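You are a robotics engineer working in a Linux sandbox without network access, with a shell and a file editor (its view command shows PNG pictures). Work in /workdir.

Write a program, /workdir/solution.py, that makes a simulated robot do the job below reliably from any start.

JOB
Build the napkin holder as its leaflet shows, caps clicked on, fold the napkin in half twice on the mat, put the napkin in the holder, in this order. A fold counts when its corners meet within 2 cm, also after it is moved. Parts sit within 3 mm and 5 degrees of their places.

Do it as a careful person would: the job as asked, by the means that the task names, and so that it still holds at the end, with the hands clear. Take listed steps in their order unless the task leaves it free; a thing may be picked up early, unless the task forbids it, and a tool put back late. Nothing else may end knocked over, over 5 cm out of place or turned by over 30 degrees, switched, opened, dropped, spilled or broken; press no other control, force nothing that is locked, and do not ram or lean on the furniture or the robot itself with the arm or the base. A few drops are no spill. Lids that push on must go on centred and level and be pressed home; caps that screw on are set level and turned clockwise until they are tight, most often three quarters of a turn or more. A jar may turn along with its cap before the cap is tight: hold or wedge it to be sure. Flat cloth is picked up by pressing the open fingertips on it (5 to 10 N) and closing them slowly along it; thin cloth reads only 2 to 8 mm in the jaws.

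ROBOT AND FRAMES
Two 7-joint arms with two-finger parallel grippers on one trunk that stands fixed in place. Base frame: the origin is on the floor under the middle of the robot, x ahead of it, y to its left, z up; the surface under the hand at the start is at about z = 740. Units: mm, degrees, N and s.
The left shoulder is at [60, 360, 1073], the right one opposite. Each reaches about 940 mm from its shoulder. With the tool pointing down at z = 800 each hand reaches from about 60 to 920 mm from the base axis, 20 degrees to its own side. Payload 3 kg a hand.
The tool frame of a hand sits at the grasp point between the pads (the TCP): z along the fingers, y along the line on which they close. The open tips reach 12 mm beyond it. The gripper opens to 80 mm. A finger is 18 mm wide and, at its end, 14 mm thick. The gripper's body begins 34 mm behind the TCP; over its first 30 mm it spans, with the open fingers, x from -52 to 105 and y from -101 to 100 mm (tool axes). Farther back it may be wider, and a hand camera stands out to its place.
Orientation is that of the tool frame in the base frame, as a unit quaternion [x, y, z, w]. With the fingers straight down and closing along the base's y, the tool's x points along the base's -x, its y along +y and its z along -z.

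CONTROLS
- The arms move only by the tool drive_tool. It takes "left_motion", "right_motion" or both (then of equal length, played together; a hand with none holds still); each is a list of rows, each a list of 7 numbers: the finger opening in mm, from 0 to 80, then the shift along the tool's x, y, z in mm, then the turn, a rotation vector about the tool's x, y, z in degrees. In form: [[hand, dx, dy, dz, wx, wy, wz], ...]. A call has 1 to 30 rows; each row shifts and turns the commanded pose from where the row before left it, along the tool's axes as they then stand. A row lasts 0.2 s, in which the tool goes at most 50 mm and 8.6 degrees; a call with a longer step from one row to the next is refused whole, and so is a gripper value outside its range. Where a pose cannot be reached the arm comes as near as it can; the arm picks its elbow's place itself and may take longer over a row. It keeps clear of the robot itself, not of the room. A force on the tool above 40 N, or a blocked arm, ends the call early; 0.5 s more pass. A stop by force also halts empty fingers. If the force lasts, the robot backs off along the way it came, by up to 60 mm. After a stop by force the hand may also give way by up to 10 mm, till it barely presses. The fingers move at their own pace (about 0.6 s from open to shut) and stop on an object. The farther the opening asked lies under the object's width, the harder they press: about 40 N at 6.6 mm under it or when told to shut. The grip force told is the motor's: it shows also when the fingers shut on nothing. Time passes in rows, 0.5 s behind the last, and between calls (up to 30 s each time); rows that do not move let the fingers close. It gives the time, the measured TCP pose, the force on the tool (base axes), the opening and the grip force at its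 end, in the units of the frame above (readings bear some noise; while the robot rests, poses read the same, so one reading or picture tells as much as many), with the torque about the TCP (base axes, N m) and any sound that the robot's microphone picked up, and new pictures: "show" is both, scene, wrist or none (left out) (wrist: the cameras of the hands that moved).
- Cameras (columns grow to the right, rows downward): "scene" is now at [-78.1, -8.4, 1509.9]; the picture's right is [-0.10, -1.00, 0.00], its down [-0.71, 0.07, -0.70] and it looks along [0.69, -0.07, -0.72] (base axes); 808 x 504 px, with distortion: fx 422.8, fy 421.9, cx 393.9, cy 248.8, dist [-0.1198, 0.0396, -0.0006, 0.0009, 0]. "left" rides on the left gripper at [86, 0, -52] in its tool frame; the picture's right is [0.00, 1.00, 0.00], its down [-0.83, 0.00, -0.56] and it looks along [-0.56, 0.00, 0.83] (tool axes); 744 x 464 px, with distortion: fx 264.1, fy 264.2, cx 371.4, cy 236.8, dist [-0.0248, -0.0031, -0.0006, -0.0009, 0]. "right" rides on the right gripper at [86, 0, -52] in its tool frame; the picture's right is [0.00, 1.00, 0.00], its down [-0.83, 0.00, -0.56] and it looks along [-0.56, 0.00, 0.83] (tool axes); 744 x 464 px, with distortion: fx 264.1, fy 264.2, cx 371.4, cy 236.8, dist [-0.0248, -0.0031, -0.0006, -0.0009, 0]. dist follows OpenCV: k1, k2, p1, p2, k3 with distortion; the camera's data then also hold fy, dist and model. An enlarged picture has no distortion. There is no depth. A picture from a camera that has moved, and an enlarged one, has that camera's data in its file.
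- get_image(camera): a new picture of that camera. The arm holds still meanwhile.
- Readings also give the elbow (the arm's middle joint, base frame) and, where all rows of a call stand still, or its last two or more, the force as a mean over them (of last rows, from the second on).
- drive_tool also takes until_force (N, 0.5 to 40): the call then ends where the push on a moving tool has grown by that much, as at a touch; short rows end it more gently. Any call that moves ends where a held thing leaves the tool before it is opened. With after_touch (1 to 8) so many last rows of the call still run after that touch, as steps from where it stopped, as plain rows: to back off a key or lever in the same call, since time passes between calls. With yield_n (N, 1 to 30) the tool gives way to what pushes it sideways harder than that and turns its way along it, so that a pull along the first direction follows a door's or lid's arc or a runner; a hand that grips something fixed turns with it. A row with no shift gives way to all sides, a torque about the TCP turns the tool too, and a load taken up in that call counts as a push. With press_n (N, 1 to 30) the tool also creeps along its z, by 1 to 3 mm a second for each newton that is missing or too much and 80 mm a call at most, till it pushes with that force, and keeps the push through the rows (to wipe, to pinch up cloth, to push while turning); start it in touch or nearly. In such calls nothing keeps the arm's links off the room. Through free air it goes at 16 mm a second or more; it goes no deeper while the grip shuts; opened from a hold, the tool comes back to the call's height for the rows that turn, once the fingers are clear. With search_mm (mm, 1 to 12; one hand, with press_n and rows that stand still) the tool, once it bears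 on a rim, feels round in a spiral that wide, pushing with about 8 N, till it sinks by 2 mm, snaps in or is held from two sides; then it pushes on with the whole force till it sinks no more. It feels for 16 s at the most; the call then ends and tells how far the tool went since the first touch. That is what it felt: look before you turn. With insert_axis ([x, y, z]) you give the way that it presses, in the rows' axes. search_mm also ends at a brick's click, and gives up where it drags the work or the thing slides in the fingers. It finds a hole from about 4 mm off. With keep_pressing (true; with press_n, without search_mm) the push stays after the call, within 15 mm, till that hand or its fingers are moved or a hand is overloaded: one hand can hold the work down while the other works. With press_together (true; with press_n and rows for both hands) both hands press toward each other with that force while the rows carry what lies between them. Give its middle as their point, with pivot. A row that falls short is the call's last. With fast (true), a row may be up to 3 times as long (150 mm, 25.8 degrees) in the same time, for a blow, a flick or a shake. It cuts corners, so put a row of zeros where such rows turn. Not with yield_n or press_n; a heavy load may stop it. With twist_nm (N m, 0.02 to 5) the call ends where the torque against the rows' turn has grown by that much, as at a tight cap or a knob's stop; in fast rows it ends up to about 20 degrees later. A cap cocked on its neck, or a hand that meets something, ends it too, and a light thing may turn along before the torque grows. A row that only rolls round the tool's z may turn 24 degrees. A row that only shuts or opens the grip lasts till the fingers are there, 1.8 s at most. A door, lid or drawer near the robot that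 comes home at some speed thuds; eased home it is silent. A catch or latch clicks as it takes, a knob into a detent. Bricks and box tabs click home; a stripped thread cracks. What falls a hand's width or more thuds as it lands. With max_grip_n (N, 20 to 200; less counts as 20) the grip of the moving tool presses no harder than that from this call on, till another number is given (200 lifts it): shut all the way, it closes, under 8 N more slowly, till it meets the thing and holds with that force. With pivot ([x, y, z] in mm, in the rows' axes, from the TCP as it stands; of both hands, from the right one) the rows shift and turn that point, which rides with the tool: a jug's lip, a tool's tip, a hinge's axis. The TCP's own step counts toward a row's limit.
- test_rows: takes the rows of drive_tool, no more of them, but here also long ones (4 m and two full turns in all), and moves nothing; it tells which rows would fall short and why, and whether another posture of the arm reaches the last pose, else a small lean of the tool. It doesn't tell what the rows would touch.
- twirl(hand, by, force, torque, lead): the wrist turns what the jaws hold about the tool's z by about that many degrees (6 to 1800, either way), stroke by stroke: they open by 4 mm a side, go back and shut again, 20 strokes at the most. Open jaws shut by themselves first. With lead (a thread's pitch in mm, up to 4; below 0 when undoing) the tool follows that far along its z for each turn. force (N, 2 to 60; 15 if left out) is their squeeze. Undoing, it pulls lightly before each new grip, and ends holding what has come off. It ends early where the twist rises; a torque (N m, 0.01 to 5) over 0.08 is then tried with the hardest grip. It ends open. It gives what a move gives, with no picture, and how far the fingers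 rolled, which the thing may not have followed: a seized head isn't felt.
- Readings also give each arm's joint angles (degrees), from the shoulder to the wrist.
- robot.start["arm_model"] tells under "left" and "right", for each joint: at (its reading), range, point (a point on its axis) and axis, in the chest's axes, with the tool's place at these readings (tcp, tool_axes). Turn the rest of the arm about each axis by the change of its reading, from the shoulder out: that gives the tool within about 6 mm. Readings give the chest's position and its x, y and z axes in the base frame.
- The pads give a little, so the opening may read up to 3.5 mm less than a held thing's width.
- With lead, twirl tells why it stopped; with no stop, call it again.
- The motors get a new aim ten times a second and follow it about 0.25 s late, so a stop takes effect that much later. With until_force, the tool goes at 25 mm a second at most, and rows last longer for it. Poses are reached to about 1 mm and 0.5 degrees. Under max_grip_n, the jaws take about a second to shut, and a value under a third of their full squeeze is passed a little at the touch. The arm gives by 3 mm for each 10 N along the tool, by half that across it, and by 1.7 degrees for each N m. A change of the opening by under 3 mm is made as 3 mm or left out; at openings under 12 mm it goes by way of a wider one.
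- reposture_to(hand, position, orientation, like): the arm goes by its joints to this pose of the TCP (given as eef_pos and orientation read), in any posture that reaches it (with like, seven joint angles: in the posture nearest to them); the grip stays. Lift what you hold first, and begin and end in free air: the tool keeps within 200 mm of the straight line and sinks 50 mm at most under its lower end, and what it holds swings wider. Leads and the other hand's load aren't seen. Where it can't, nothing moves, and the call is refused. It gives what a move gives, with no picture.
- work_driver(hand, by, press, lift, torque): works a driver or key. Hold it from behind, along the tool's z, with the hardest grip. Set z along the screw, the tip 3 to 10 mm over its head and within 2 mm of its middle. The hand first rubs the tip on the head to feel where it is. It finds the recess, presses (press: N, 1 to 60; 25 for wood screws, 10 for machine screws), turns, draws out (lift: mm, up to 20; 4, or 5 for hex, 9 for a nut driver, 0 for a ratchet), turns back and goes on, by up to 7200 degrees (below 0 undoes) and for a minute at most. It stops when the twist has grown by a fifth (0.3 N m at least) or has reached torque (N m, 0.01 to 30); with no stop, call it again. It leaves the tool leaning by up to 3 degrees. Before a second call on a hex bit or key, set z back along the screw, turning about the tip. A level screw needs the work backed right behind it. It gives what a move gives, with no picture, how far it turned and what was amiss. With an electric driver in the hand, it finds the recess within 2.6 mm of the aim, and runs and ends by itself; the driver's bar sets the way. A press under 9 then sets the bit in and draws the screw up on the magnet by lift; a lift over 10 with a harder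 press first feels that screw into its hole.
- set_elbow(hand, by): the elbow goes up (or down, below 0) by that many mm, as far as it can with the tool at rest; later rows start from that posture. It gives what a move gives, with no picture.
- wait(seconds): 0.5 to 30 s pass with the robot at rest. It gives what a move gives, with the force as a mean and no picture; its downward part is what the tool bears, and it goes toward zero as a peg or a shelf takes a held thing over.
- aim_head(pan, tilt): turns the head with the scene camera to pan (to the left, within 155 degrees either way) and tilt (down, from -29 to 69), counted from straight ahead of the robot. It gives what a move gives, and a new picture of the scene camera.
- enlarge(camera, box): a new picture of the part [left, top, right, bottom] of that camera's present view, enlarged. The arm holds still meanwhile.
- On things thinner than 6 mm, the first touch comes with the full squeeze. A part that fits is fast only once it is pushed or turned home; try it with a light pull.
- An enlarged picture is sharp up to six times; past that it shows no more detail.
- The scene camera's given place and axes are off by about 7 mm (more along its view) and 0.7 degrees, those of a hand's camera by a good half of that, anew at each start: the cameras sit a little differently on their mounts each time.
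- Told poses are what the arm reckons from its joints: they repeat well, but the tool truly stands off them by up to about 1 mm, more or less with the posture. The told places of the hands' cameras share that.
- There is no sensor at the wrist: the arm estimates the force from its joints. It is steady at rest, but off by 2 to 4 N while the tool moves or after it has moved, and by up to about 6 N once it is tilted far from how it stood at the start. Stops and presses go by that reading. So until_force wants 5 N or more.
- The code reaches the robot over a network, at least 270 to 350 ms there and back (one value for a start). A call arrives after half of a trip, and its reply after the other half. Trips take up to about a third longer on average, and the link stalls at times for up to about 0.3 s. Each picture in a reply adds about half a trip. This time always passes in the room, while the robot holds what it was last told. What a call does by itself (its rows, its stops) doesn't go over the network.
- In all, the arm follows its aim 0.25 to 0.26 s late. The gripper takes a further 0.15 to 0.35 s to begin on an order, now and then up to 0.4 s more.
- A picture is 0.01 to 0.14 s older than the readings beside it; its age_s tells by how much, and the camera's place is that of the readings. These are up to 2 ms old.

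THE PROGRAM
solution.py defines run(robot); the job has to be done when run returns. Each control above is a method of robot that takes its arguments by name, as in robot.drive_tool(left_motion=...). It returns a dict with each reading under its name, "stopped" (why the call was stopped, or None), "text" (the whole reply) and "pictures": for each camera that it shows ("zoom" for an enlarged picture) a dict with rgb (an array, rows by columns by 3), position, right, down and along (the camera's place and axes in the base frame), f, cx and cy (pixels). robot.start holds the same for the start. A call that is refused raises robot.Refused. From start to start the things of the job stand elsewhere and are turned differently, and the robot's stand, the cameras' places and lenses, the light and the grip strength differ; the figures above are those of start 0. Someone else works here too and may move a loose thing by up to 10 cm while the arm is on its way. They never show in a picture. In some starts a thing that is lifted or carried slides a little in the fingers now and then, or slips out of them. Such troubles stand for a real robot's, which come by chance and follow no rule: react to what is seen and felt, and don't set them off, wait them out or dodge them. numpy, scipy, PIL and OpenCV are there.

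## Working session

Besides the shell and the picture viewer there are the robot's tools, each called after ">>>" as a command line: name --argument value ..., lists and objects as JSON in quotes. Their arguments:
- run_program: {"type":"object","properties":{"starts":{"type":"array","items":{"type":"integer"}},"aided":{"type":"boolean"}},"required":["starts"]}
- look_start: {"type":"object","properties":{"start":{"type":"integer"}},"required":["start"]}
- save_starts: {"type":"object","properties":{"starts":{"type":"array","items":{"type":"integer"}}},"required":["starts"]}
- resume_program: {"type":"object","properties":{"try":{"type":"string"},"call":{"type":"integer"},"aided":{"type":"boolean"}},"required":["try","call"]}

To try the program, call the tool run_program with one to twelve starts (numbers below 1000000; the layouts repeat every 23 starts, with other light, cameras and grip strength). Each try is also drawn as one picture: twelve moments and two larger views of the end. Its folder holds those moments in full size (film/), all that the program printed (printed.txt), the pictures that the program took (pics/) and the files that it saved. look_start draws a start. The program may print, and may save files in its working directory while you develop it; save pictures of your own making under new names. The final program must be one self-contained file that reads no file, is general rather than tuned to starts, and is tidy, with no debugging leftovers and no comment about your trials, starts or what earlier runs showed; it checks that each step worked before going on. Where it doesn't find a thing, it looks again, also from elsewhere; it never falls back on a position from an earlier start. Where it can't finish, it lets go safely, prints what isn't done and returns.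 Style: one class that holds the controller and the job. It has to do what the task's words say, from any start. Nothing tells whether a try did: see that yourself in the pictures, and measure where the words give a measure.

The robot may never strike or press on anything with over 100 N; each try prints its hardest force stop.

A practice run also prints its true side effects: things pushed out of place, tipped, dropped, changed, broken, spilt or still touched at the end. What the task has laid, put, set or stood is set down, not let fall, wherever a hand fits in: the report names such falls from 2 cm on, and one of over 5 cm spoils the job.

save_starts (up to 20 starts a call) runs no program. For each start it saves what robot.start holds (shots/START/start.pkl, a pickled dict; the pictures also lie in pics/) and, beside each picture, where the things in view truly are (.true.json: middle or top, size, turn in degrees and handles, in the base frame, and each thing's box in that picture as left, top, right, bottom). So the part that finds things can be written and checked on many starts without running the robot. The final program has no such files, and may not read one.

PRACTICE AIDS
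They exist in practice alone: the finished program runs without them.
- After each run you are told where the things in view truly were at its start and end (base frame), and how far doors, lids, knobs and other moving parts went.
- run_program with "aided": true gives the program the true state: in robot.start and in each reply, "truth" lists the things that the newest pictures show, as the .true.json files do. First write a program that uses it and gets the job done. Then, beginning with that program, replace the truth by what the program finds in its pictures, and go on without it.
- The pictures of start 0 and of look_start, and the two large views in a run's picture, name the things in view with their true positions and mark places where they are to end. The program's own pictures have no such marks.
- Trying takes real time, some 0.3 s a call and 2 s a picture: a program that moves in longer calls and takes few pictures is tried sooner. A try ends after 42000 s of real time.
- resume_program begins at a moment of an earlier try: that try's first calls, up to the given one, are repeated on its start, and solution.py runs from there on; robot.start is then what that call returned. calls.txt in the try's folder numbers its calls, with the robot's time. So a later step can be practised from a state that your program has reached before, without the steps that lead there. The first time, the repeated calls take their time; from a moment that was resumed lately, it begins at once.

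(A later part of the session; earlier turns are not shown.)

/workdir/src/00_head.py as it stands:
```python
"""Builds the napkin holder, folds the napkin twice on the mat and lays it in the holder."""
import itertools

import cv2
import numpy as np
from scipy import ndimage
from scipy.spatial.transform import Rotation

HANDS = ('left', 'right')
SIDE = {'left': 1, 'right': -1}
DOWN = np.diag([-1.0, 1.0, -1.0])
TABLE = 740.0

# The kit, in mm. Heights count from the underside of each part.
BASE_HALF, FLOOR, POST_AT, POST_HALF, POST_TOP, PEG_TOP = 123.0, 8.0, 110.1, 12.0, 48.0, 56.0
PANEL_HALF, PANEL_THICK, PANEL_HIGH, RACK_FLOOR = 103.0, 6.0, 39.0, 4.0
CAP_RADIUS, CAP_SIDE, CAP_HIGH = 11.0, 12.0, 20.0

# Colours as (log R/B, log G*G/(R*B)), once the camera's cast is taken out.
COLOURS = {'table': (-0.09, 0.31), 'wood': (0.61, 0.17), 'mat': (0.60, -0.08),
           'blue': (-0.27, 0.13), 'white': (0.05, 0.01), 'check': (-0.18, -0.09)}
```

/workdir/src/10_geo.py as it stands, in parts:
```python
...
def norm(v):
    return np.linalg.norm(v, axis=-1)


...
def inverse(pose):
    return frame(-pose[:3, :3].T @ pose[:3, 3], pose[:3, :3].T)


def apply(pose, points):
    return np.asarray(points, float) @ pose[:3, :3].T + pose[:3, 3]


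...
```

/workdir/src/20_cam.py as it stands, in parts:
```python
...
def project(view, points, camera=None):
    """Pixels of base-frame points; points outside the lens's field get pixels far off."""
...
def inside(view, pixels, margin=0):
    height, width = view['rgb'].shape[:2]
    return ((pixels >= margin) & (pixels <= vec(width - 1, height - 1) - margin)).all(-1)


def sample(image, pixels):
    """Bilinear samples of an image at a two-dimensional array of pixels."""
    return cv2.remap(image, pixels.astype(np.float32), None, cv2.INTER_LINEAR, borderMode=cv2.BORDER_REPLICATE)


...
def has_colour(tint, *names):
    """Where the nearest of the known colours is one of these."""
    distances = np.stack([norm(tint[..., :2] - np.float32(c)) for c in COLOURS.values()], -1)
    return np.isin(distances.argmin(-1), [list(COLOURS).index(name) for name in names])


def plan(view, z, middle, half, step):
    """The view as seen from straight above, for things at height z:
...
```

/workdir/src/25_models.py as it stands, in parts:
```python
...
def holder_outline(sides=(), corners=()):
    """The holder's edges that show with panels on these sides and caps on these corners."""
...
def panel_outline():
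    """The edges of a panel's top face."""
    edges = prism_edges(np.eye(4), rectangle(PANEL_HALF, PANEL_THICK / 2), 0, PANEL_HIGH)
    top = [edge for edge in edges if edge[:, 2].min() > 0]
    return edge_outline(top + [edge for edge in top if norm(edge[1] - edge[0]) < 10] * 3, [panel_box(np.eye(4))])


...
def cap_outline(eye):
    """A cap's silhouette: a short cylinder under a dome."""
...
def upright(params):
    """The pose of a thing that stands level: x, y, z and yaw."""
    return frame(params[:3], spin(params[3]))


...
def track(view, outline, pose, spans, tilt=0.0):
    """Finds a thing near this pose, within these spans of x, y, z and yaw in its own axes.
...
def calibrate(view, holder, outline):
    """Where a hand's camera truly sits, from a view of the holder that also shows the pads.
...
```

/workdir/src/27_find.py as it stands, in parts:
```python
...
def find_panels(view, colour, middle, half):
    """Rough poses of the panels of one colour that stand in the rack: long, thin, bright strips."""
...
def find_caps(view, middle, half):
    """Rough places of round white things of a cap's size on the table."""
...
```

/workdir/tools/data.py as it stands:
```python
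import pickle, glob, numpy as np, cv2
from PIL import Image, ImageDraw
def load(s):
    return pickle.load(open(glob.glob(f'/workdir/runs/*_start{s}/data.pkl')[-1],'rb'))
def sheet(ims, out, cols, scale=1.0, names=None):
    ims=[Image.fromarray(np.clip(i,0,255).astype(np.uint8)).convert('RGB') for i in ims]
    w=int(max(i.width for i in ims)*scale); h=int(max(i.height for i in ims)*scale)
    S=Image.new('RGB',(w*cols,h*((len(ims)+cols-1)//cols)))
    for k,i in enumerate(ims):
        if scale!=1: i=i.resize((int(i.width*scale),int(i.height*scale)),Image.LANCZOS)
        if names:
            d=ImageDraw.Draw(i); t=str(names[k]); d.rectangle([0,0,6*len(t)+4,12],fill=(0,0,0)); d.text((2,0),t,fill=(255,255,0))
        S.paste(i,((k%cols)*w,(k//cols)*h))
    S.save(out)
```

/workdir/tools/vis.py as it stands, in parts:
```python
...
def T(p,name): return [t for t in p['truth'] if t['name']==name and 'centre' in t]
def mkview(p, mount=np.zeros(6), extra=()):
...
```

View /workdir/v/a.png

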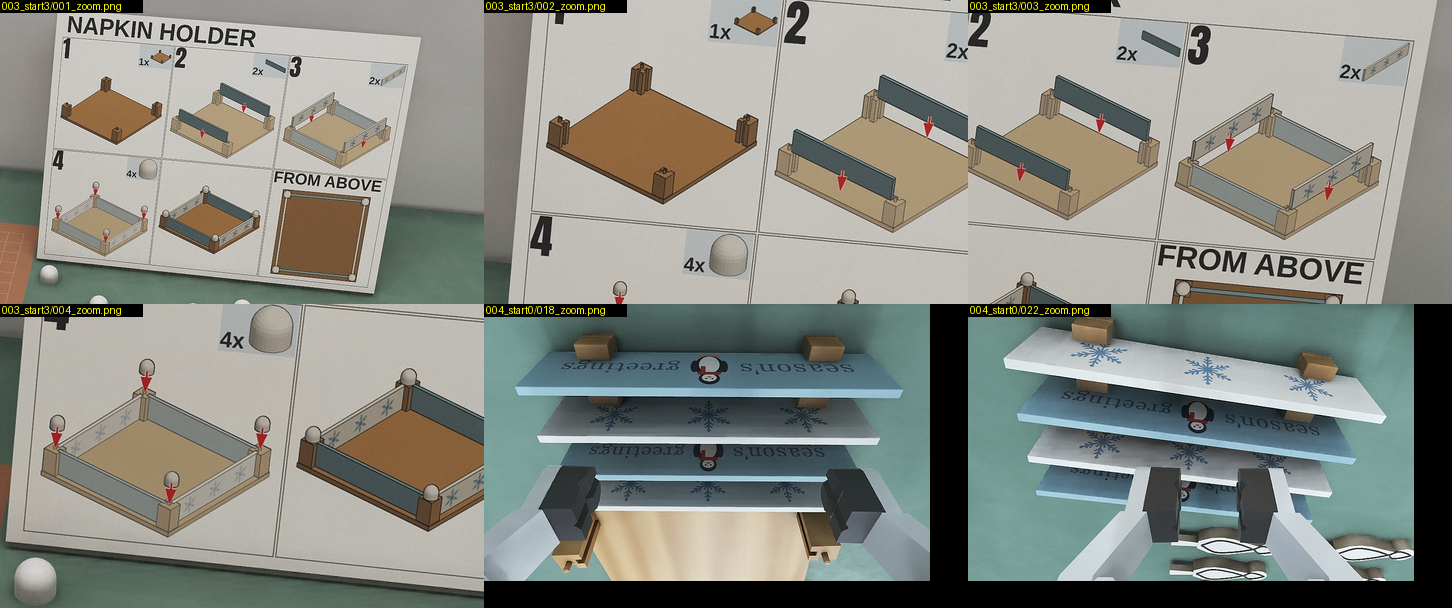

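```bash
cd /workdir && cat >> src/27_find.py <<'EOF'


def panel_colour(view, pose):
    """Whether the top of the panel at this pose is blue or white; None if neither."""
    strip = apply(pose, [[(x, 0, PANEL_HIGH) for x in np.linspace(-95, 95, 40)]])
    pixels = project(view, strip)
    seen = inside(view, pixels, 2) & (sample(view['covered'], pixels) < 0.5)
    tint = sample(view['tint'], pixels)[seen]
    return next((name for name in ('blue', 'white') if len(tint) > 8 and has_colour(tint, name).mean() > 0.6), None)
EOF
cd tools && cat > t10.py <<'EOF'
from vis import *
import pickle
M=pickle.load(open('mounts.pkl','rb')); O=holder_outline(); PO=panel_outline()
for s in range(46,58):
    D=load(s); S=D['scene']; H=T(S,'holder')[0]; hp=vec(*H['centre'][:2],740)
    V={k:mkview(D[k],M[s,'right'] if 'scene' not in k else np.zeros(6)) for k in ('scene','scene_kit','over','holder0','rack','rack_low','caps','cap')}
    m,P,sup=calibrate(mkview(D['holder0']),upright([*(hp+(7,-9,0)),H['yaw']+1.5]),O)
    o=['cal %.2f'%sup,str(np.abs(m-M[s,'right']).max().round(1))]
    tr=[('blue',t) for t in T(S,'lettered panel')]+[('white',t) for t in T(S,'snowflake panel')]
    for k in ('rack',):
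        for c in ('blue','white'):
            for P in find_panels(V[k],c,np.mean([t['centre'][:2] for _,t in tr],0)+(20,30),(220,220)):
                P,sup=track(V[k],PO,P,(8,3,1,2))
                if sup>0.8:
                    tc,t=min(tr,key=lambda t:norm(vec(*t[1]['centre'][:2])-P[:2,3])); TP=upright([*t['centre'][:2],744,t['yaw']])
                    o.append('%s/%s/%s %.1f %.2f'%(c[0],str(panel_colour(V[k],P))[0],tc[0],norm(apply(inverse(TP),P[:3,3])[:2]),sup))
    print(s,*o,sep=' | ')
    caps=np.array([t['centre'][:2] for t in T(S,'snow cap')])
    for k in ('scene_kit','caps','cap'):
        o=[]
        for P in find_caps(V[k],hp[:2]+(150,0),(150,330)):
            e=P[:2,3]-caps[norm(caps-P[:2,3]).argmin()]
            Q,sup=track(V[k],cap_outline,P,(6,6,0.5,0)); e2=Q[:2,3]-caps[norm(caps-Q[:2,3]).argmin()]
            o.append('%.0f>%s%.2f'%(norm(e),e2.round(1).tolist(),sup))
        print('   ',k,*o)
EOF
python t10.py
```

```text
46 | cal 0.91 | 0.0 | b/b/b 0.5 1.00 | b/b/b 0.4 1.00 | b/w/w 0.4 1.00 | w/w/w 0.4 1.00 | w/w/w 0.6 1.00
    scene_kit 13>[6.1, 1.2]0.73 6>[7.0, -0.8]0.88 3>[7.8, 0.4]1.00 3>[8.8, -1.6]0.88 210>[-171.8, -117.4]0.37 208>[-133.7, -150.8]0.23 152>[-91.6, -125.1]0.52 66>[36.4, 51.8]0.38 260>[-173.5, -185.1]0.55 196>[-148.3, 137.0]0.72 48>[37.6, 14.3]0.40 209>[41.0, 206.2]0.48 79>[38.9, -68.7]0.37 63>[47.5, 32.1]0.32 102>[38.6, -89.9]0.33 176>[-135.3, -120.7]0.45 47>[53.1, -11.7]0.40 141>[63.3, -127.0]0.50 84>[61.8, -71.4]0.55 115>[56.6, -105.4]0.58 70>[49.5, -46.6]0.42 54>[47.7, -3.9]0.43 236>[-140.6, -194.7]0.53 178>[65.3, -175.3]0.50
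    caps 1>[-0.4, 0.1]1.00 2>[-0.7, 0.2]0.78 2>[-0.1, -0.9]0.77 2>[0.4, -0.5]0.83 62>[51.0, 47.3]0.25 178>[59.0, -175.1]0.40 51>[61.0, -8.7]0.17 95>[54.0, -83.8]0.47 68>[57.6, -52.1]0.43 58>[61.5, 21.5]0.18 74>[61.3, 47.0]0.12 89>[61.2, 66.4]0.13 99>[61.6, 85.1]0.35 82>[52.0, -77.8]0.32 66>[50.5, -45.7]0.18 52>[36.3, -27.4]0.25 144>[54.9, -134.7]0.50 126>[54.0, -118.9]0.48 255>[118.1, 221.5]0.42 195>[39.2, 190.0]0.42 170>[-111.9, -126.7]0.48 225>[-173.7, -153.0]0.43
    cap 1>[-0.7, 0.3]0.90 5>[0.4, -0.6]0.83 7>[0.9, 0.2]0.88 6>[-0.8, 0.2]0.71 58>[50.2, 46.8]0.27 176>[59.1, -174.7]0.32 145>[59.0, -142.7]0.42 127>[57.8, -122.6]0.40 109>[58.8, -102.9]0.31 65>[60.7, 47.7]0.25 41>[50.8, -3.9]0.41 187>[45.0, 186.3]0.30
47 | cal 0.92 | 0.0 | b/b/b 0.3 1.00 | b/b/b 0.7 1.00 | w/w/w 0.6 1.00 | w/w/w 0.6 1.00
    scene_kit 22>[-19.8, 5.2]0.80 22>[-19.4, 4.9]0.92 24>[-17.6, 8.1]0.90 25>[-20.3, 10.9]0.88 161>[-159.8, -14.8]0.57 121>[126.1, 0.2]0.32 167>[-157.7, -45.6]0.57 138>[-138.9, -13.2]0.40 136>[-132.7, -49.2]0.77 194>[116.2, 157.3]0.60 251>[-169.0, 188.0]0.53 169>[105.4, 128.6]0.60 356>[-176.6, 308.7]0.42 111>[-103.7, -20.5]0.38 245>[42.0, 241.1]0.72 315>[27.1, 306.1]0.68 124>[122.7, 19.5]0.70 43>[50.3, 12.8]0.53 106>[-93.7, -53.2]0.40 150>[41.4, 147.4]0.37 123>[108.1, 45.2]0.72 117>[104.9, -16.9]0.72 92>[100.1, 5.7]0.37 64>[46.7, 49.8]0.65 48>[43.0, -36.5]0.57
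    caps 2>[-0.6, -0.5]0.82 2>[-0.3, -1.0]0.83 1>[0.4, -0.3]1.00 2>[0.4, -0.5]0.78 164>[-159.7, 43.9]0.34 112>[-105.1, 33.2]0.40 120>[110.9, -13.8]0.18 232>[113.4, 198.4]0.32 122>[-114.4, -45.2]0.28 163>[-160.7, -25.1]0.29 239>[65.1, 226.8]0.35 166>[-159.0, -39.7]0.32 65>[75.4, -0.4]0.45 124>[123.9, 24.7]0.43 65>[68.4, -13.3]0.50 77>[74.8, 32.7]0.38 137>[118.2, 77.3]0.46 78>[73.1, -46.6]0.23 129>[110.9, -54.1]0.57 155>[60.9, 148.1]0.23 131>[127.2, -37.7]0.23 97>[88.7, -5.5]0.38
    cap 1>[-0.4, 0.2]0.92 2>[-0.7, -0.6]0.80 10>[-0.1, -0.9]0.82 121>[116.9, 11.6]0.38 64>[74.0, 2.6]0.38 119>[113.2, -48.7]0.15 63>[68.9, -0.2]0.45 134>[117.7, 50.5]0.45
48 | cal 0.92 | 0.0 | b/b/b 1.2 1.00 | b/b/b 1.3 1.00 | b/w/w 1.1 1.00 | w/w/w 1.5 1.00 | w/w/w 1.1 1.00
    scene_kit 21>[-16.7, 7.7]0.80 20>[-15.9, 3.8]0.83 26>[-19.0, 8.7]0.85 143>[148.7, -9.2]0.68 135>[118.3, -41.3]0.78 111>[-98.0, -51.9]0.47 186>[146.4, 113.4]0.65 77>[-73.4, -36.4]0.57 131>[131.8, 47.9]0.42 101>[-106.4, 21.5]0.55 134>[121.4, -58.1]0.35 122>[113.1, -4.3]0.50 263>[-154.3, 202.4]0.52 193>[-159.9, 115.5]0.43 109>[2.6, 109.3]0.67 210>[13.5, 200.9]0.63 95>[-82.9, -39.2]0.43 39>[41.2, 20.0]0.52 4>[-6.4, 0.1]0.50 128>[124.5, -21.8]0.68 134>[76.6, -100.6]0.68 189>[128.1, -141.5]0.38 94>[98.2, -0.2]0.37 76>[72.1, 8.8]0.45 83>[35.1, 71.4]0.57 75>[80.9, -18.6]0.62
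    caps 2>[-0.1, 1.7]0.95 1>[-0.6, 0.1]0.82 2>[0.6, 1.2]0.87 6>[-1.1, 0.5]0.87 87>[-77.7, -39.6]0.38 108>[-97.7, -51.7]0.43 139>[119.0, 58.2]0.50 174>[129.1, -125.1]0.47 100>[21.5, 106.2]0.57 187>[195.4, 10.2]0.63 132>[87.2, -86.8]0.67 61>[65.1, 18.5]0.67 211>[21.8, 211.4]0.38 90>[55.6, 62.9]0.50 65>[59.0, 26.4]0.55 99>[97.6, -21.9]0.35 126>[121.3, 29.9]0.52 111>[99.1, 42.9]0.47 34>[42.8, 0.7]0.32
    cap 2>[-0.0, 1.8]0.90 2>[0.6, 1.6]0.87 87>[-79.2, -34.1]0.32 7>[-0.3, 0.4]0.83 18>[-14.1, -22.8]0.27 131>[122.0, -45.1]0.50 156>[129.8, 103.4]0.38 94>[100.2, -14.2]0.58 189>[192.0, 30.8]0.54 111>[105.8, -3.7]0.42
49 | cal 0.96 | 0.0 | b/b/b 0.2 1.00 | b/b/b 0.4 0.91 | w/w/w 0.9 1.00 | w/w/w 0.8 1.00 | w/b/b 0.3 1.00
    scene_kit 28>[-8.1, 26.1]1.00 27>[-6.7, 26.3]0.98 29>[-9.7, 27.3]0.97 28>[-6.9, 26.4]0.93 191>[-177.9, -75.8]0.53 219>[-198.1, -101.8]0.28 154>[80.3, -125.2]0.38 153>[-146.0, -46.0]0.37 182>[-108.7, -152.2]0.42 110>[-73.7, -94.4]0.53 190>[-135.7, -137.3]0.33 171>[-177.8, -35.1]0.40 131>[-111.9, -65.1]0.38 122>[-105.7, -76.6]0.38 200>[-168.9, -118.5]0.37 225>[45.1, 221.2]0.67 236>[-183.3, 159.5]0.45 72>[66.1, 41.7]0.38 311>[-223.4, 216.8]0.25 139>[44.9, 128.2]0.67 131>[58.1, -121.9]0.43 180>[-74.9, -171.4]0.38 51>[38.7, 37.8]0.35 93>[52.5, -84.6]0.55 86>[76.8, -2.5]0.70 184>[-162.6, -77.5]0.45 172>[-145.1, -87.3]0.57
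    caps 1>[-0.4, 0.5]1.00 2>[-0.7, 0.9]0.87 2>[-1.1, 1.0]0.93 2>[-1.1, 1.0]0.95 190>[79.8, -164.6]0.43 211>[-105.5, -187.6]0.32 157>[-46.7, -153.7]0.42 64>[64.4, 26.2]0.37 112>[52.4, 100.9]0.43 162>[71.0, -147.5]0.68 224>[41.7, 222.0]0.42 136>[-57.3, -128.8]0.53 128>[63.2, -110.7]0.68 102>[63.6, -78.1]0.63 38>[44.7, 14.8]0.25 195>[-152.0, -118.3]0.53 92>[83.1, -36.5]0.63
    cap 2>[-1.2, 1.2]0.90 1>[-0.4, 0.3]0.87 2>[-0.3, 1.2]0.92 13>[-1.5, -0.3]0.62 189>[83.3, -164.5]0.33 160>[-49.1, -155.1]0.30 73>[67.8, 42.8]0.30 7>[-0.6, 1.8]0.88 128>[66.1, -119.2]0.62 136>[-56.1, -132.7]0.50 160>[69.5, -144.7]0.58
50 | cal 0.94 | 0.0 | b/b/b 1.0 1.00 | b/b/b 0.3 1.00 | w/w/w 0.4 1.00 | w/w/w 0.6 1.00
    scene_kit 7>[4.8, -6.3]0.93 7>[2.9, -6.6]0.95 8>[5.0, -7.6]0.90 6>[1.1, -7.1]0.95 233>[-230.9, 12.3]0.57 195>[-173.1, -78.6]0.63 91>[-28.7, -83.2]0.53 62>[-60.4, 6.8]0.32 164>[-143.0, -83.2]0.60 141>[-109.9, -85.1]0.50 108>[-60.9, -87.4]0.57 107>[-109.5, 8.1]0.43 162>[-133.0, 79.4]0.52 240>[20.4, 232.0]0.43 98>[29.4, 95.8]0.50 194>[-189.9, 11.3]0.57 168>[-177.4, 10.7]0.57 164>[-158.4, -16.4]0.52
    caps 0>[-0.1, -0.4]1.00 1>[-0.2, -1.1]0.83 2>[-0.8, -1.3]0.85 2>[-1.3, 0.5]0.88 87>[-22.1, -85.0]0.50 75>[-77.6, 1.2]0.38 240>[33.4, 248.2]0.45 108>[-70.1, -83.3]0.42 82>[-79.5, 8.3]0.42 96>[33.8, 90.7]0.33
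    cap 2>[-0.3, -0.4]0.92 6>[0.4, -0.3]0.97 7>[-0.2, -0.6]0.80 12>[-0.3, -1.0]0.83 94>[-60.5, 67.5]0.35 65>[-65.2, -14.5]0.23 91>[33.9, 92.3]0.45 75>[-74.8, 2.7]0.22 84>[-22.2, -82.7]0.42
51 | cal 0.92 | 0.0 | b/b/b 0.7 1.00 | b/b/b 0.5 1.00 | b/w/w 1.0 1.00 | w/w/w 1.0 1.00 | w/w/w 1.1 1.00
    scene_kit 24>[-4.4, -22.7]0.92 24>[-6.5, -22.5]0.93 24>[-7.9, -21.9]0.95 26>[-9.3, -23.0]0.92 146>[-146.3, 40.1]0.58 145>[-132.2, -35.9]0.50 150>[130.3, -52.5]0.28 66>[-68.8, 30.6]0.57 86>[-69.3, -49.0]0.55 123>[129.0, 13.7]0.55 114>[-118.1, 36.3]0.45 123>[122.3, -27.9]0.55 133>[124.7, 36.7]0.38 108>[-96.9, -41.3]0.65 70>[-46.9, -49.3]0.30 160>[134.7, 76.2]0.63 241>[-159.6, 180.1]0.33 182>[-34.6, 185.8]0.48 60>[-42.0, 51.1]0.62 171>[-154.2, 61.3]0.48 56>[55.6, -31.8]0.53 70>[51.3, 58.7]0.57 102>[86.9, -40.7]0.37 46>[53.4, 2.3]0.60 124>[128.6, 0.7]0.53 134>[92.8, -84.7]0.75 38>[28.6, -30.4]0.45 168>[129.8, -111.3]0.55
    caps 1>[-0.7, -0.6]0.77 0>[-0.6, 0.0]0.78 3>[-1.0, 1.1]0.75 4>[-0.9, -0.7]0.73 149>[143.2, -58.6]0.53 54>[-49.7, 35.8]0.47 77>[-59.4, -45.8]0.42 128>[119.5, 42.5]0.44 125>[118.3, -29.6]0.50 143>[-147.9, -24.7]0.40 176>[-163.5, 84.2]0.31 67>[-25.7, 58.0]0.50 181>[-17.3, 174.9]0.45 117>[91.9, -57.9]0.63 148>[-139.5, -33.5]0.22 152>[-141.5, 57.0]0.43 152>[127.9, -96.8]0.47 130>[132.8, 44.1]0.45 75>[-53.2, 41.3]0.43 56>[63.9, -13.3]0.52 92>[92.8, -34.7]0.28 73>[55.2, 46.9]0.40 72>[-62.6, -38.1]0.48 36>[44.7, -3.3]0.32 172>[125.4, -121.1]0.53
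    cap 1>[-1.4, 0.4]0.83 7>[0.5, -0.2]0.72 121>[123.1, 3.4]0.48 80>[-52.3, 60.9]0.20 68>[-62.3, -28.6]0.35 95>[-65.1, 62.9]0.18 54>[62.6, -8.3]0.33 139>[133.4, -14.9]0.23 127>[131.9, -39.8]0.28 103>[56.5, 93.5]0.38 61>[59.7, 35.9]0.31
52 | cal 0.93 | 0.0 | b/b/b 0.1 1.00 | b/b/b 0.8 1.00 | b/w/w 0.8 1.00 | w/w/w 0.4 1.00 | w/w/w 0.8 1.00 | w/b/b 0.1 1.00
    scene_kit 15>[17.2, -12.2]0.88 16>[18.8, -11.7]1.00 16>[19.2, -10.8]1.00 13>[16.3, -13.6]1.00 116>[-20.5, -110.7]0.35 143>[108.3, -94.3]0.35 181>[-173.7, -51.8]0.62 46>[-24.9, -43.6]0.42 201>[-174.1, 102.6]0.47 218>[-179.8, -126.8]0.42 229>[112.5, 195.3]0.68 114>[110.8, 36.0]0.37 269>[-164.5, 200.0]0.47 75>[75.5, 34.0]0.37 205>[-178.1, -119.6]0.62 106>[55.4, -81.0]0.42 197>[-123.1, -161.4]0.63 89>[-87.6, -41.7]0.60 113>[106.2, 33.5]0.73 134>[-72.2, -115.4]0.57
    caps 2>[-1.1, -0.5]0.93 1>[-0.5, -1.2]0.85 2>[-0.7, -0.0]0.97 4>[-0.7, -1.7]0.82 150>[99.3, -99.3]0.27 69>[-62.7, -31.2]0.52 202>[-171.0, 100.8]0.47 137>[106.3, 79.7]0.48 128>[-51.4, -112.1]0.42 226>[89.0, 203.0]0.53 114>[102.8, -20.6]0.63 207>[-178.0, -121.3]0.32 71>[-65.7, -26.3]0.48 182>[-175.2, -48.6]0.35 176>[-167.2, -77.4]0.43 114>[103.8, 39.9]0.55 113>[-64.4, -106.8]0.38 89>[63.1, -76.2]0.48 65>[53.8, -44.3]0.55 53>[52.2, -11.5]0.47 63>[55.5, 47.7]0.37 118>[72.0, -82.0]0.45
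    cap 2>[-0.2, -0.1]1.00 3>[-0.8, -1.3]0.82 6>[0.1, -1.6]0.92 70>[-64.0, -22.8]0.42 120>[-55.6, -104.1]0.30 108>[-63.4, -88.1]0.28 53>[54.1, -15.0]0.35 87>[59.7, -71.5]0.28 53>[52.6, 19.4]0.32 109>[104.0, 25.3]0.55
53 | cal 0.93 | 0.1 | b/b/b 0.2 1.00 | b/b/b 0.7 1.00 | w/w/w 0.6 1.00 | w/w/w 0.7 1.00
    scene_kit 10>[7.2, -8.7]0.92 10>[8.5, -9.4]0.98 8>[8.0, -8.4]0.88 335>[-167.2, -290.8]0.53 9>[9.0, -9.3]0.93 401>[-164.8, -365.5]0.53 346>[50.1, -340.5]0.38 382>[-126.6, -359.1]0.52 309>[-126.9, -281.0]0.62 319>[-98.8, -301.7]0.55 327>[-135.7, -295.5]0.47 392>[-111.4, -373.6]0.42 322>[63.2, -318.4]0.62 251>[64.1, -245.5]0.62 199>[50.4, -188.3]0.30 200>[-153.7, 118.5]0.48 288>[63.4, -286.5]0.62 224>[49.6, -215.2]0.33 73>[52.0, -43.1]0.45 217>[42.5, 212.9]0.62 126>[52.0, -109.0]0.42 96>[51.6, -81.5]0.42 156>[51.8, -139.3]0.38 143>[39.4, 139.5]0.47 58>[66.8, -3.4]0.50 62>[51.7, 21.1]0.32 46>[47.0, -8.3]0.55
    caps 1>[-0.5, -0.4]0.95 2>[-0.6, -0.4]0.92 2>[-0.6, -0.1]1.00 2>[-0.0, -0.4]0.83 39>[30.5, -0.7]0.50 335>[63.3, -336.1]0.43 68>[65.5, -33.5]0.33 164>[64.6, -161.2]0.13 267>[59.8, -263.5]0.48 197>[64.4, -195.9]0.28 48>[49.3, -22.5]0.15 294>[58.0, -289.0]0.67 137>[65.1, -130.8]0.15 100>[65.3, -80.0]0.38 56>[60.3, 13.1]0.35 235>[59.0, -232.4]0.60 300>[-124.6, -281.2]0.48 217>[32.5, 214.0]0.38 148>[46.7, 152.4]0.48 309>[-103.8, -293.3]0.60
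    cap 2>[-1.2, -0.7]0.98 2>[-1.4, -0.6]0.82 8>[-1.4, -0.7]0.79 318>[60.9, -322.0]0.48 50>[48.3, -28.7]0.23 212>[54.7, -214.7]0.37 267>[59.7, -267.4]0.52 242>[61.2, -241.9]0.53 154>[59.5, -152.7]0.33 56>[62.6, 11.7]0.27 178>[61.6, -178.4]0.22 134>[62.2, -132.2]0.25 295>[59.6, -295.5]0.65 217>[30.4, 206.9]0.52 145>[30.5, 148.9]0.25
54 | cal 0.92 | 0.0 | b/b/b 0.4 1.00 | b/b/b 0.0 1.00 | b/w/w 0.2 1.00 | w/w/w 0.2 1.00 | w/w/w 0.2 1.00 | w/b/b 0.1 1.00
    scene_kit 11>[-3.4, -10.7]0.90 10>[-3.3, -9.8]0.93 10>[-1.3, -9.8]1.00 6>[-2.8, -9.6]0.87 179>[-141.9, -103.3]0.32 233>[-138.4, -184.4]0.43 217>[77.8, -194.0]0.50 223>[-94.7, -200.0]0.45 161>[-102.2, -117.3]0.40 150>[-67.8, -130.1]0.52 197>[-161.8, 102.8]0.48 256>[111.0, 233.5]0.66 167>[111.6, 126.3]0.63 117>[110.8, 36.3]0.52 153>[-30.9, -143.6]0.30 79>[64.4, 33.1]0.43 191>[56.9, -186.6]0.57 112>[89.9, -73.2]0.72 146>[53.6, -145.8]0.72 128>[54.2, -126.1]0.65
    caps 1>[0.2, 0.4]1.00 1>[0.3, 0.5]1.00 2>[0.1, -0.1]1.00 2>[-0.5, -1.0]0.83 215>[83.0, -192.9]0.30 155>[-58.3, -139.3]0.45 128>[105.4, 54.6]0.35 232>[-84.1, -208.9]0.37 256>[111.9, 236.9]0.58 168>[117.0, 128.1]0.53 182>[62.3, -171.2]0.68 133>[53.3, -123.5]0.55 217>[-84.8, -200.8]0.32 107>[51.3, -95.6]0.43 106>[87.7, -60.8]0.68 87>[87.8, 43.8]0.38
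    cap 2>[-0.8, -0.2]0.75 1>[-1.1, -0.5]0.77 2>[-1.0, 0.3]0.83 5>[-0.5, -1.2]0.85 215>[77.5, -188.8]0.47 164>[-49.3, -150.0]0.13 133>[118.3, 71.7]0.27 162>[109.1, 121.8]0.45 141>[-59.0, -136.5]0.35 179>[59.1, -178.2]0.33 85>[85.3, 41.8]0.35
55 | cal 0.91 | 0.0 | b/b/b 0.9 1.00 | b/b/b 0.8 1.00 | b/w/w 1.3 1.00 | w/w/w 1.3 1.00 | w/w/w 1.2 1.00
    scene_kit 11>[-4.4, 7.8]0.93 7>[-1.5, 5.4]1.00 13>[-4.9, 9.9]0.90 12>[-4.5, 7.4]0.83 137>[-139.6, 6.8]0.35 143>[138.4, -14.0]0.35 130>[-125.6, -28.9]0.60 245>[-178.4, 165.5]0.55 170>[62.6, 157.4]0.65 118>[92.5, 66.9]0.40 93>[83.6, -23.6]0.68 81>[55.1, 65.4]0.42 83>[92.0, -0.3]0.38 93>[88.5, 42.0]0.65 279>[76.0, 268.9]0.46 60>[39.5, -57.1]0.63 100>[-84.9, -39.0]0.35
    caps 2>[-0.4, -0.6]1.00 1>[-1.4, -1.1]0.85 2>[0.0, 0.2]1.00 4>[0.4, -2.2]0.93 121>[-114.0, -43.4]0.54 138>[102.8, 103.5]0.45 154>[68.1, 137.9]0.45 98>[91.3, 34.6]0.58 93>[90.8, -22.4]0.38 91>[99.2, -13.1]0.48 122>[118.7, -21.1]0.25 278>[73.7, 257.9]0.40 76>[59.5, 62.4]0.33
    cap 2>[0.1, 0.4]0.72 2>[-0.7, -1.8]0.87 6>[-1.4, -2.2]0.90 143>[141.6, -13.8]0.22 88>[96.8, -9.8]0.42 110>[93.4, 53.3]0.15
56 | cal 0.93 | 0.0 | b/b/b 1.0 1.00 | b/b/b 1.0 1.00 | b/w/w 1.0 1.00 | w/w/w 1.1 1.00 | w/w/w 1.0 1.00
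    scene_kit 3>[-1.2, 3.0]0.83 4>[-1.5, 2.4]0.93 5>[-1.5, 2.9]0.90 212>[115.1, -185.7]0.45 4>[-1.2, 2.3]0.95 189>[-169.2, -76.1]0.48 106>[114.8, 6.5]0.50 230>[-166.6, -147.6]0.30 121>[-91.3, -74.9]0.50 166>[-72.8, -145.2]0.30 71>[57.6, -58.9]0.23 54>[57.3, 31.3]0.38 140>[54.6, -127.5]0.58 49>[53.6, -15.2]0.27 82>[58.9, 71.0]0.18 165>[112.9, -134.2]0.65 99>[57.6, -81.5]0.27 108>[52.0, 93.9]0.43 119>[111.4, -54.9]0.45 111>[111.8, -34.7]0.23 191>[115.2, -163.5]0.50 117>[57.0, -103.4]0.50 172>[-87.2, -146.7]0.65 157>[-139.5, -74.2]0.52 193>[-164.8, 107.4]0.52 174>[107.4, 140.2]0.48 191>[-123.9, -149.0]0.47 254>[-174.6, -189.0]0.55
    caps 2>[-0.1, 0.6]1.00 1>[0.2, -0.0]0.82 1>[-0.6, 0.3]0.90 1>[0.4, -0.1]0.83 109>[117.4, 3.1]0.30 216>[117.5, -192.1]0.50 77>[56.8, -66.1]0.23 160>[112.3, -125.1]0.63 182>[112.7, -150.2]0.55 135>[57.7, -125.7]0.57 99>[60.1, -88.7]0.32 62>[59.1, -41.7]0.22 52>[61.5, -10.6]0.10 53>[61.2, 18.5]0.12 61>[61.9, 29.7]0.37 73>[61.0, 48.0]0.32 88>[61.2, 77.2]0.33 104>[56.5, 82.0]0.43 121>[117.4, -54.5]0.53 116>[115.7, -45.0]0.42 117>[61.8, -112.3]0.53 122>[-99.3, -79.2]0.42 197>[-94.9, -167.0]0.43 177>[-95.1, -152.4]0.43 235>[108.7, 203.8]0.37 166>[111.5, 128.5]0.48
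    cap 0>[0.0, 0.3]0.92 6>[0.6, 0.8]0.97 6>[-0.3, 0.2]0.87 214>[117.8, -191.5]0.38 7>[0.8, 1.1]0.92 107>[115.3, 1.6]0.40 168>[115.2, -137.6]0.48 118>[58.4, 113.5]0.52 65>[61.7, -33.6]0.25 126>[-100.4, -82.3]0.49 181>[-96.1, -155.0]0.36 158>[103.4, 107.4]0.53
57 | cal 0.95 | 0.0 | b/b/b 0.3 1.00 | b/b/b 0.6 1.00 | b/w/w 0.5 1.00 | w/w/w 0.5 1.00 | w/w/w 0.5 1.00
    scene_kit 17>[-13.2, 7.6]0.88 16>[-13.5, 7.3]0.90 21>[-15.2, 6.0]1.00 12>[-10.9, 7.9]0.85 142>[92.4, -101.0]0.45 148>[-120.8, 76.7]0.58 102>[-69.0, 83.3]0.60 51>[-56.1, 11.4]0.60 128>[-126.3, 1.7]0.57 310>[-216.9, 222.9]0.52 133>[64.6, 116.4]0.40 312>[30.0, 312.8]0.60 247>[34.7, 243.5]0.68 377>[-220.7, 315.5]0.77 118>[26.4, 114.8]0.45 111>[63.1, -93.7]0.57 58>[62.0, -19.1]0.63 76>[62.4, -59.5]0.70 102>[103.2, 20.5]0.72 91>[-85.5, 2.9]0.63
    caps 2>[-0.6, -0.1]1.00 1>[-0.7, 0.7]1.00 1>[-0.2, -0.0]0.98 2>[-0.7, -0.6]0.85 64>[-62.7, 5.9]0.53 113>[-73.3, 79.5]0.42 150>[92.5, -109.0]0.43 146>[67.8, 130.3]0.37 234>[56.6, 233.4]0.55 127>[83.7, -105.9]0.47 95>[75.9, -63.3]0.57 100>[96.7, 21.4]0.68
    cap 1>[-0.6, -0.1]0.93 4>[0.2, -0.1]0.92 8>[1.1, 0.8]0.95 10>[1.0, 0.6]0.95 17>[-1.5, -2.7]0.60 4>[0.6, 1.0]0.87 60>[-55.5, 24.6]0.30 123>[-70.8, 103.4]0.30 144>[89.4, -103.2]0.38 117>[-72.5, 96.9]0.33 126>[83.2, -103.0]0.40
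```

```bash
cd /workdir && cat >> src/27_find.py <<'EOF'


def stands_out_white(view, pose):
    """How much whiter it is within a cap's outline than just around it."""
    rim = project(view, apply(pose, cap_outline(apply(inverse(pose), view['camera'][:3, 3]))[0]))
    rings = rim.mean(0) + (rim - rim.mean(0)) * vec(0.3, 0.7, 1.3, 1.5)[:, None, None]
    white = has_colour(sample(view['tint'], rings), 'white', 'check')
    return white[:2].mean() - white[2:].mean() if inside(view, rim).all() else 0.0
EOF
cd tools && cat > t11.py <<'EOF'
import vis
from vis import *
import pickle
M=pickle.load(open('mounts.pkl','rb'))
R={}; VV=[]
for s in range(46,58):
    D=load(s); S=D['scene']; H=T(S,'holder')[0]; hp=vec(*H['centre'][:2],740)
    caps=np.array([t['centre'][:2] for t in T(S,'snow cap')])
    for k in ('scene_kit','caps','cap'):
        v=mkview(D[k],M[s,'right'] if 'scene' not in k else np.zeros(6))
        for P in find_caps(v,hp[:2]+(150,0),(150,330)):
            Q,sup=track(v,cap_outline,P,(6,6,0.5,0)); e=norm(caps-Q[:2,3]).min()
            true=e<(31 if 'scene' in k else 3)
            R.setdefault((k,bool(true)),[]).append((sup,stands_out_white(v,Q)))
            if true and k!='scene_kit': VV.append((v,Q,caps[norm(caps-Q[:2,3]).argmin()]))
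for k,a in R.items():
    a=np.array(a); t=a.sum(1); print(k,len(a),'sup',np.percentile(a[:,0],[0,50,100]),'white',np.percentile(a[:,1],[0,50,100]),'sum',np.sort(t)[:4] if k[1] else np.sort(t)[-4:])
for side in (6,8,9,10,12):
  for rad in (10.5,11):
    vis.CAP_SIDE=side; vis.CAP_RADIUS=rad; o=[]
    for v,Q,c in VV[::2]:
        P,sup=track(v,cap_outline,Q,(2,2,0.2,0)); o.append([sup,*(P[:2,3]-c)])
    print(side,rad,np.mean(o,0),np.std(o,0))
EOF
python t11.py
```

```text
('scene_kit', True) 48 sup [0.5  0.92 1.  ] white [0.1 1.  1. ] sum [0.6  1.21 1.64 1.72]
('scene_kit', False) 232 sup [0.18 0.5  0.78] white [-0.31  0.35  0.69] sum [1.24 1.25 1.27 1.31]
('caps', True) 48 sup [0.73 0.88 1.  ] white [0.93 1.   1.  ] sum [1.69 1.75 1.77 1.77]
('caps', False) 176 sup [0.1  0.43 0.68] white [-0.38  0.35  0.72] sum [1.11 1.15 1.18 1.23]
('cap', True) 43 sup [0.62 0.87 1.  ] white [0.85 1.   1.  ] sum [1.59 1.59 1.64 1.67]
('cap', False) 83 sup [0.13 0.35 0.65] white [-0.23  0.43  0.94] sum [1.06 1.08 1.12 1.54]
6 10.5 [0.71 0.63 0.86] [0.17 0.71 1.14]
6 11 [0.91 0.92 0.56] [0.1  0.62 0.99]
8 10.5 [0.78 0.43 0.55] [0.17 0.65 0.94]
8 11 [0.93 0.67 0.42] [0.07 0.55 0.89]
9 10.5 [0.82 0.36 0.44] [0.15 0.65 0.83]
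9 11 [0.93 0.48 0.3 ] [0.07 0.53 0.8 ]
10 10.5 [0.88 0.24 0.33] [0.12 0.58 0.77]
10 11 [0.93 0.31 0.17] [0.07 0.53 0.77]
12 10.5 [ 0.93 -0.08 -0.02] [0.07 0.52 0.73]
12 11 [0.9  0.03 0.  ] [0.1  0.59 0.87]
```

```bash
cd /workdir && sed -i 's/CAP_RADIUS, CAP_SIDE, CAP_HIGH = 11.0, 12.0, 20.0/CAP_RADIUS, CAP_SIDE, CAP_HIGH = 10.8, 11.0, 20.0/' src/00_head.py && cd tools && cat > t12.py <<'EOF'
from vis import *
import pickle
M=pickle.load(open('mounts.pkl','rb')); ims=[]; names=[]
for s in range(46,58,2):
    D=load(s); N=T(D['scene'],'napkin')[0]
    for k in ('scene','napkin'):
        v=mkview(D[k],M[s,'left'] if 'scene' not in k else np.zeros(6))
        places,tint,seen=plan(v,741,N['centre'][:2],300,2.5)
        rgb=sample(v['rgb'],project(v,places))*seen[...,None]
        m=np.zeros_like(rgb)
        for n,c in (('table',(0,120,0)),('mat',(255,120,0)),('wood',(200,200,0)),('check',(80,80,255)),('white',(255,255,255)),('blue',(0,255,255))): m[has_colour(tint,n)&seen]=c
        ims+=[rgb[::-1,::-1],m[::-1,::-1]]; names+=['%d %s'%(s,k),'']
sheet(ims,'../v/a.png',8,0.8,names)
EOF
python t12.py
```

```text
(no output)
```

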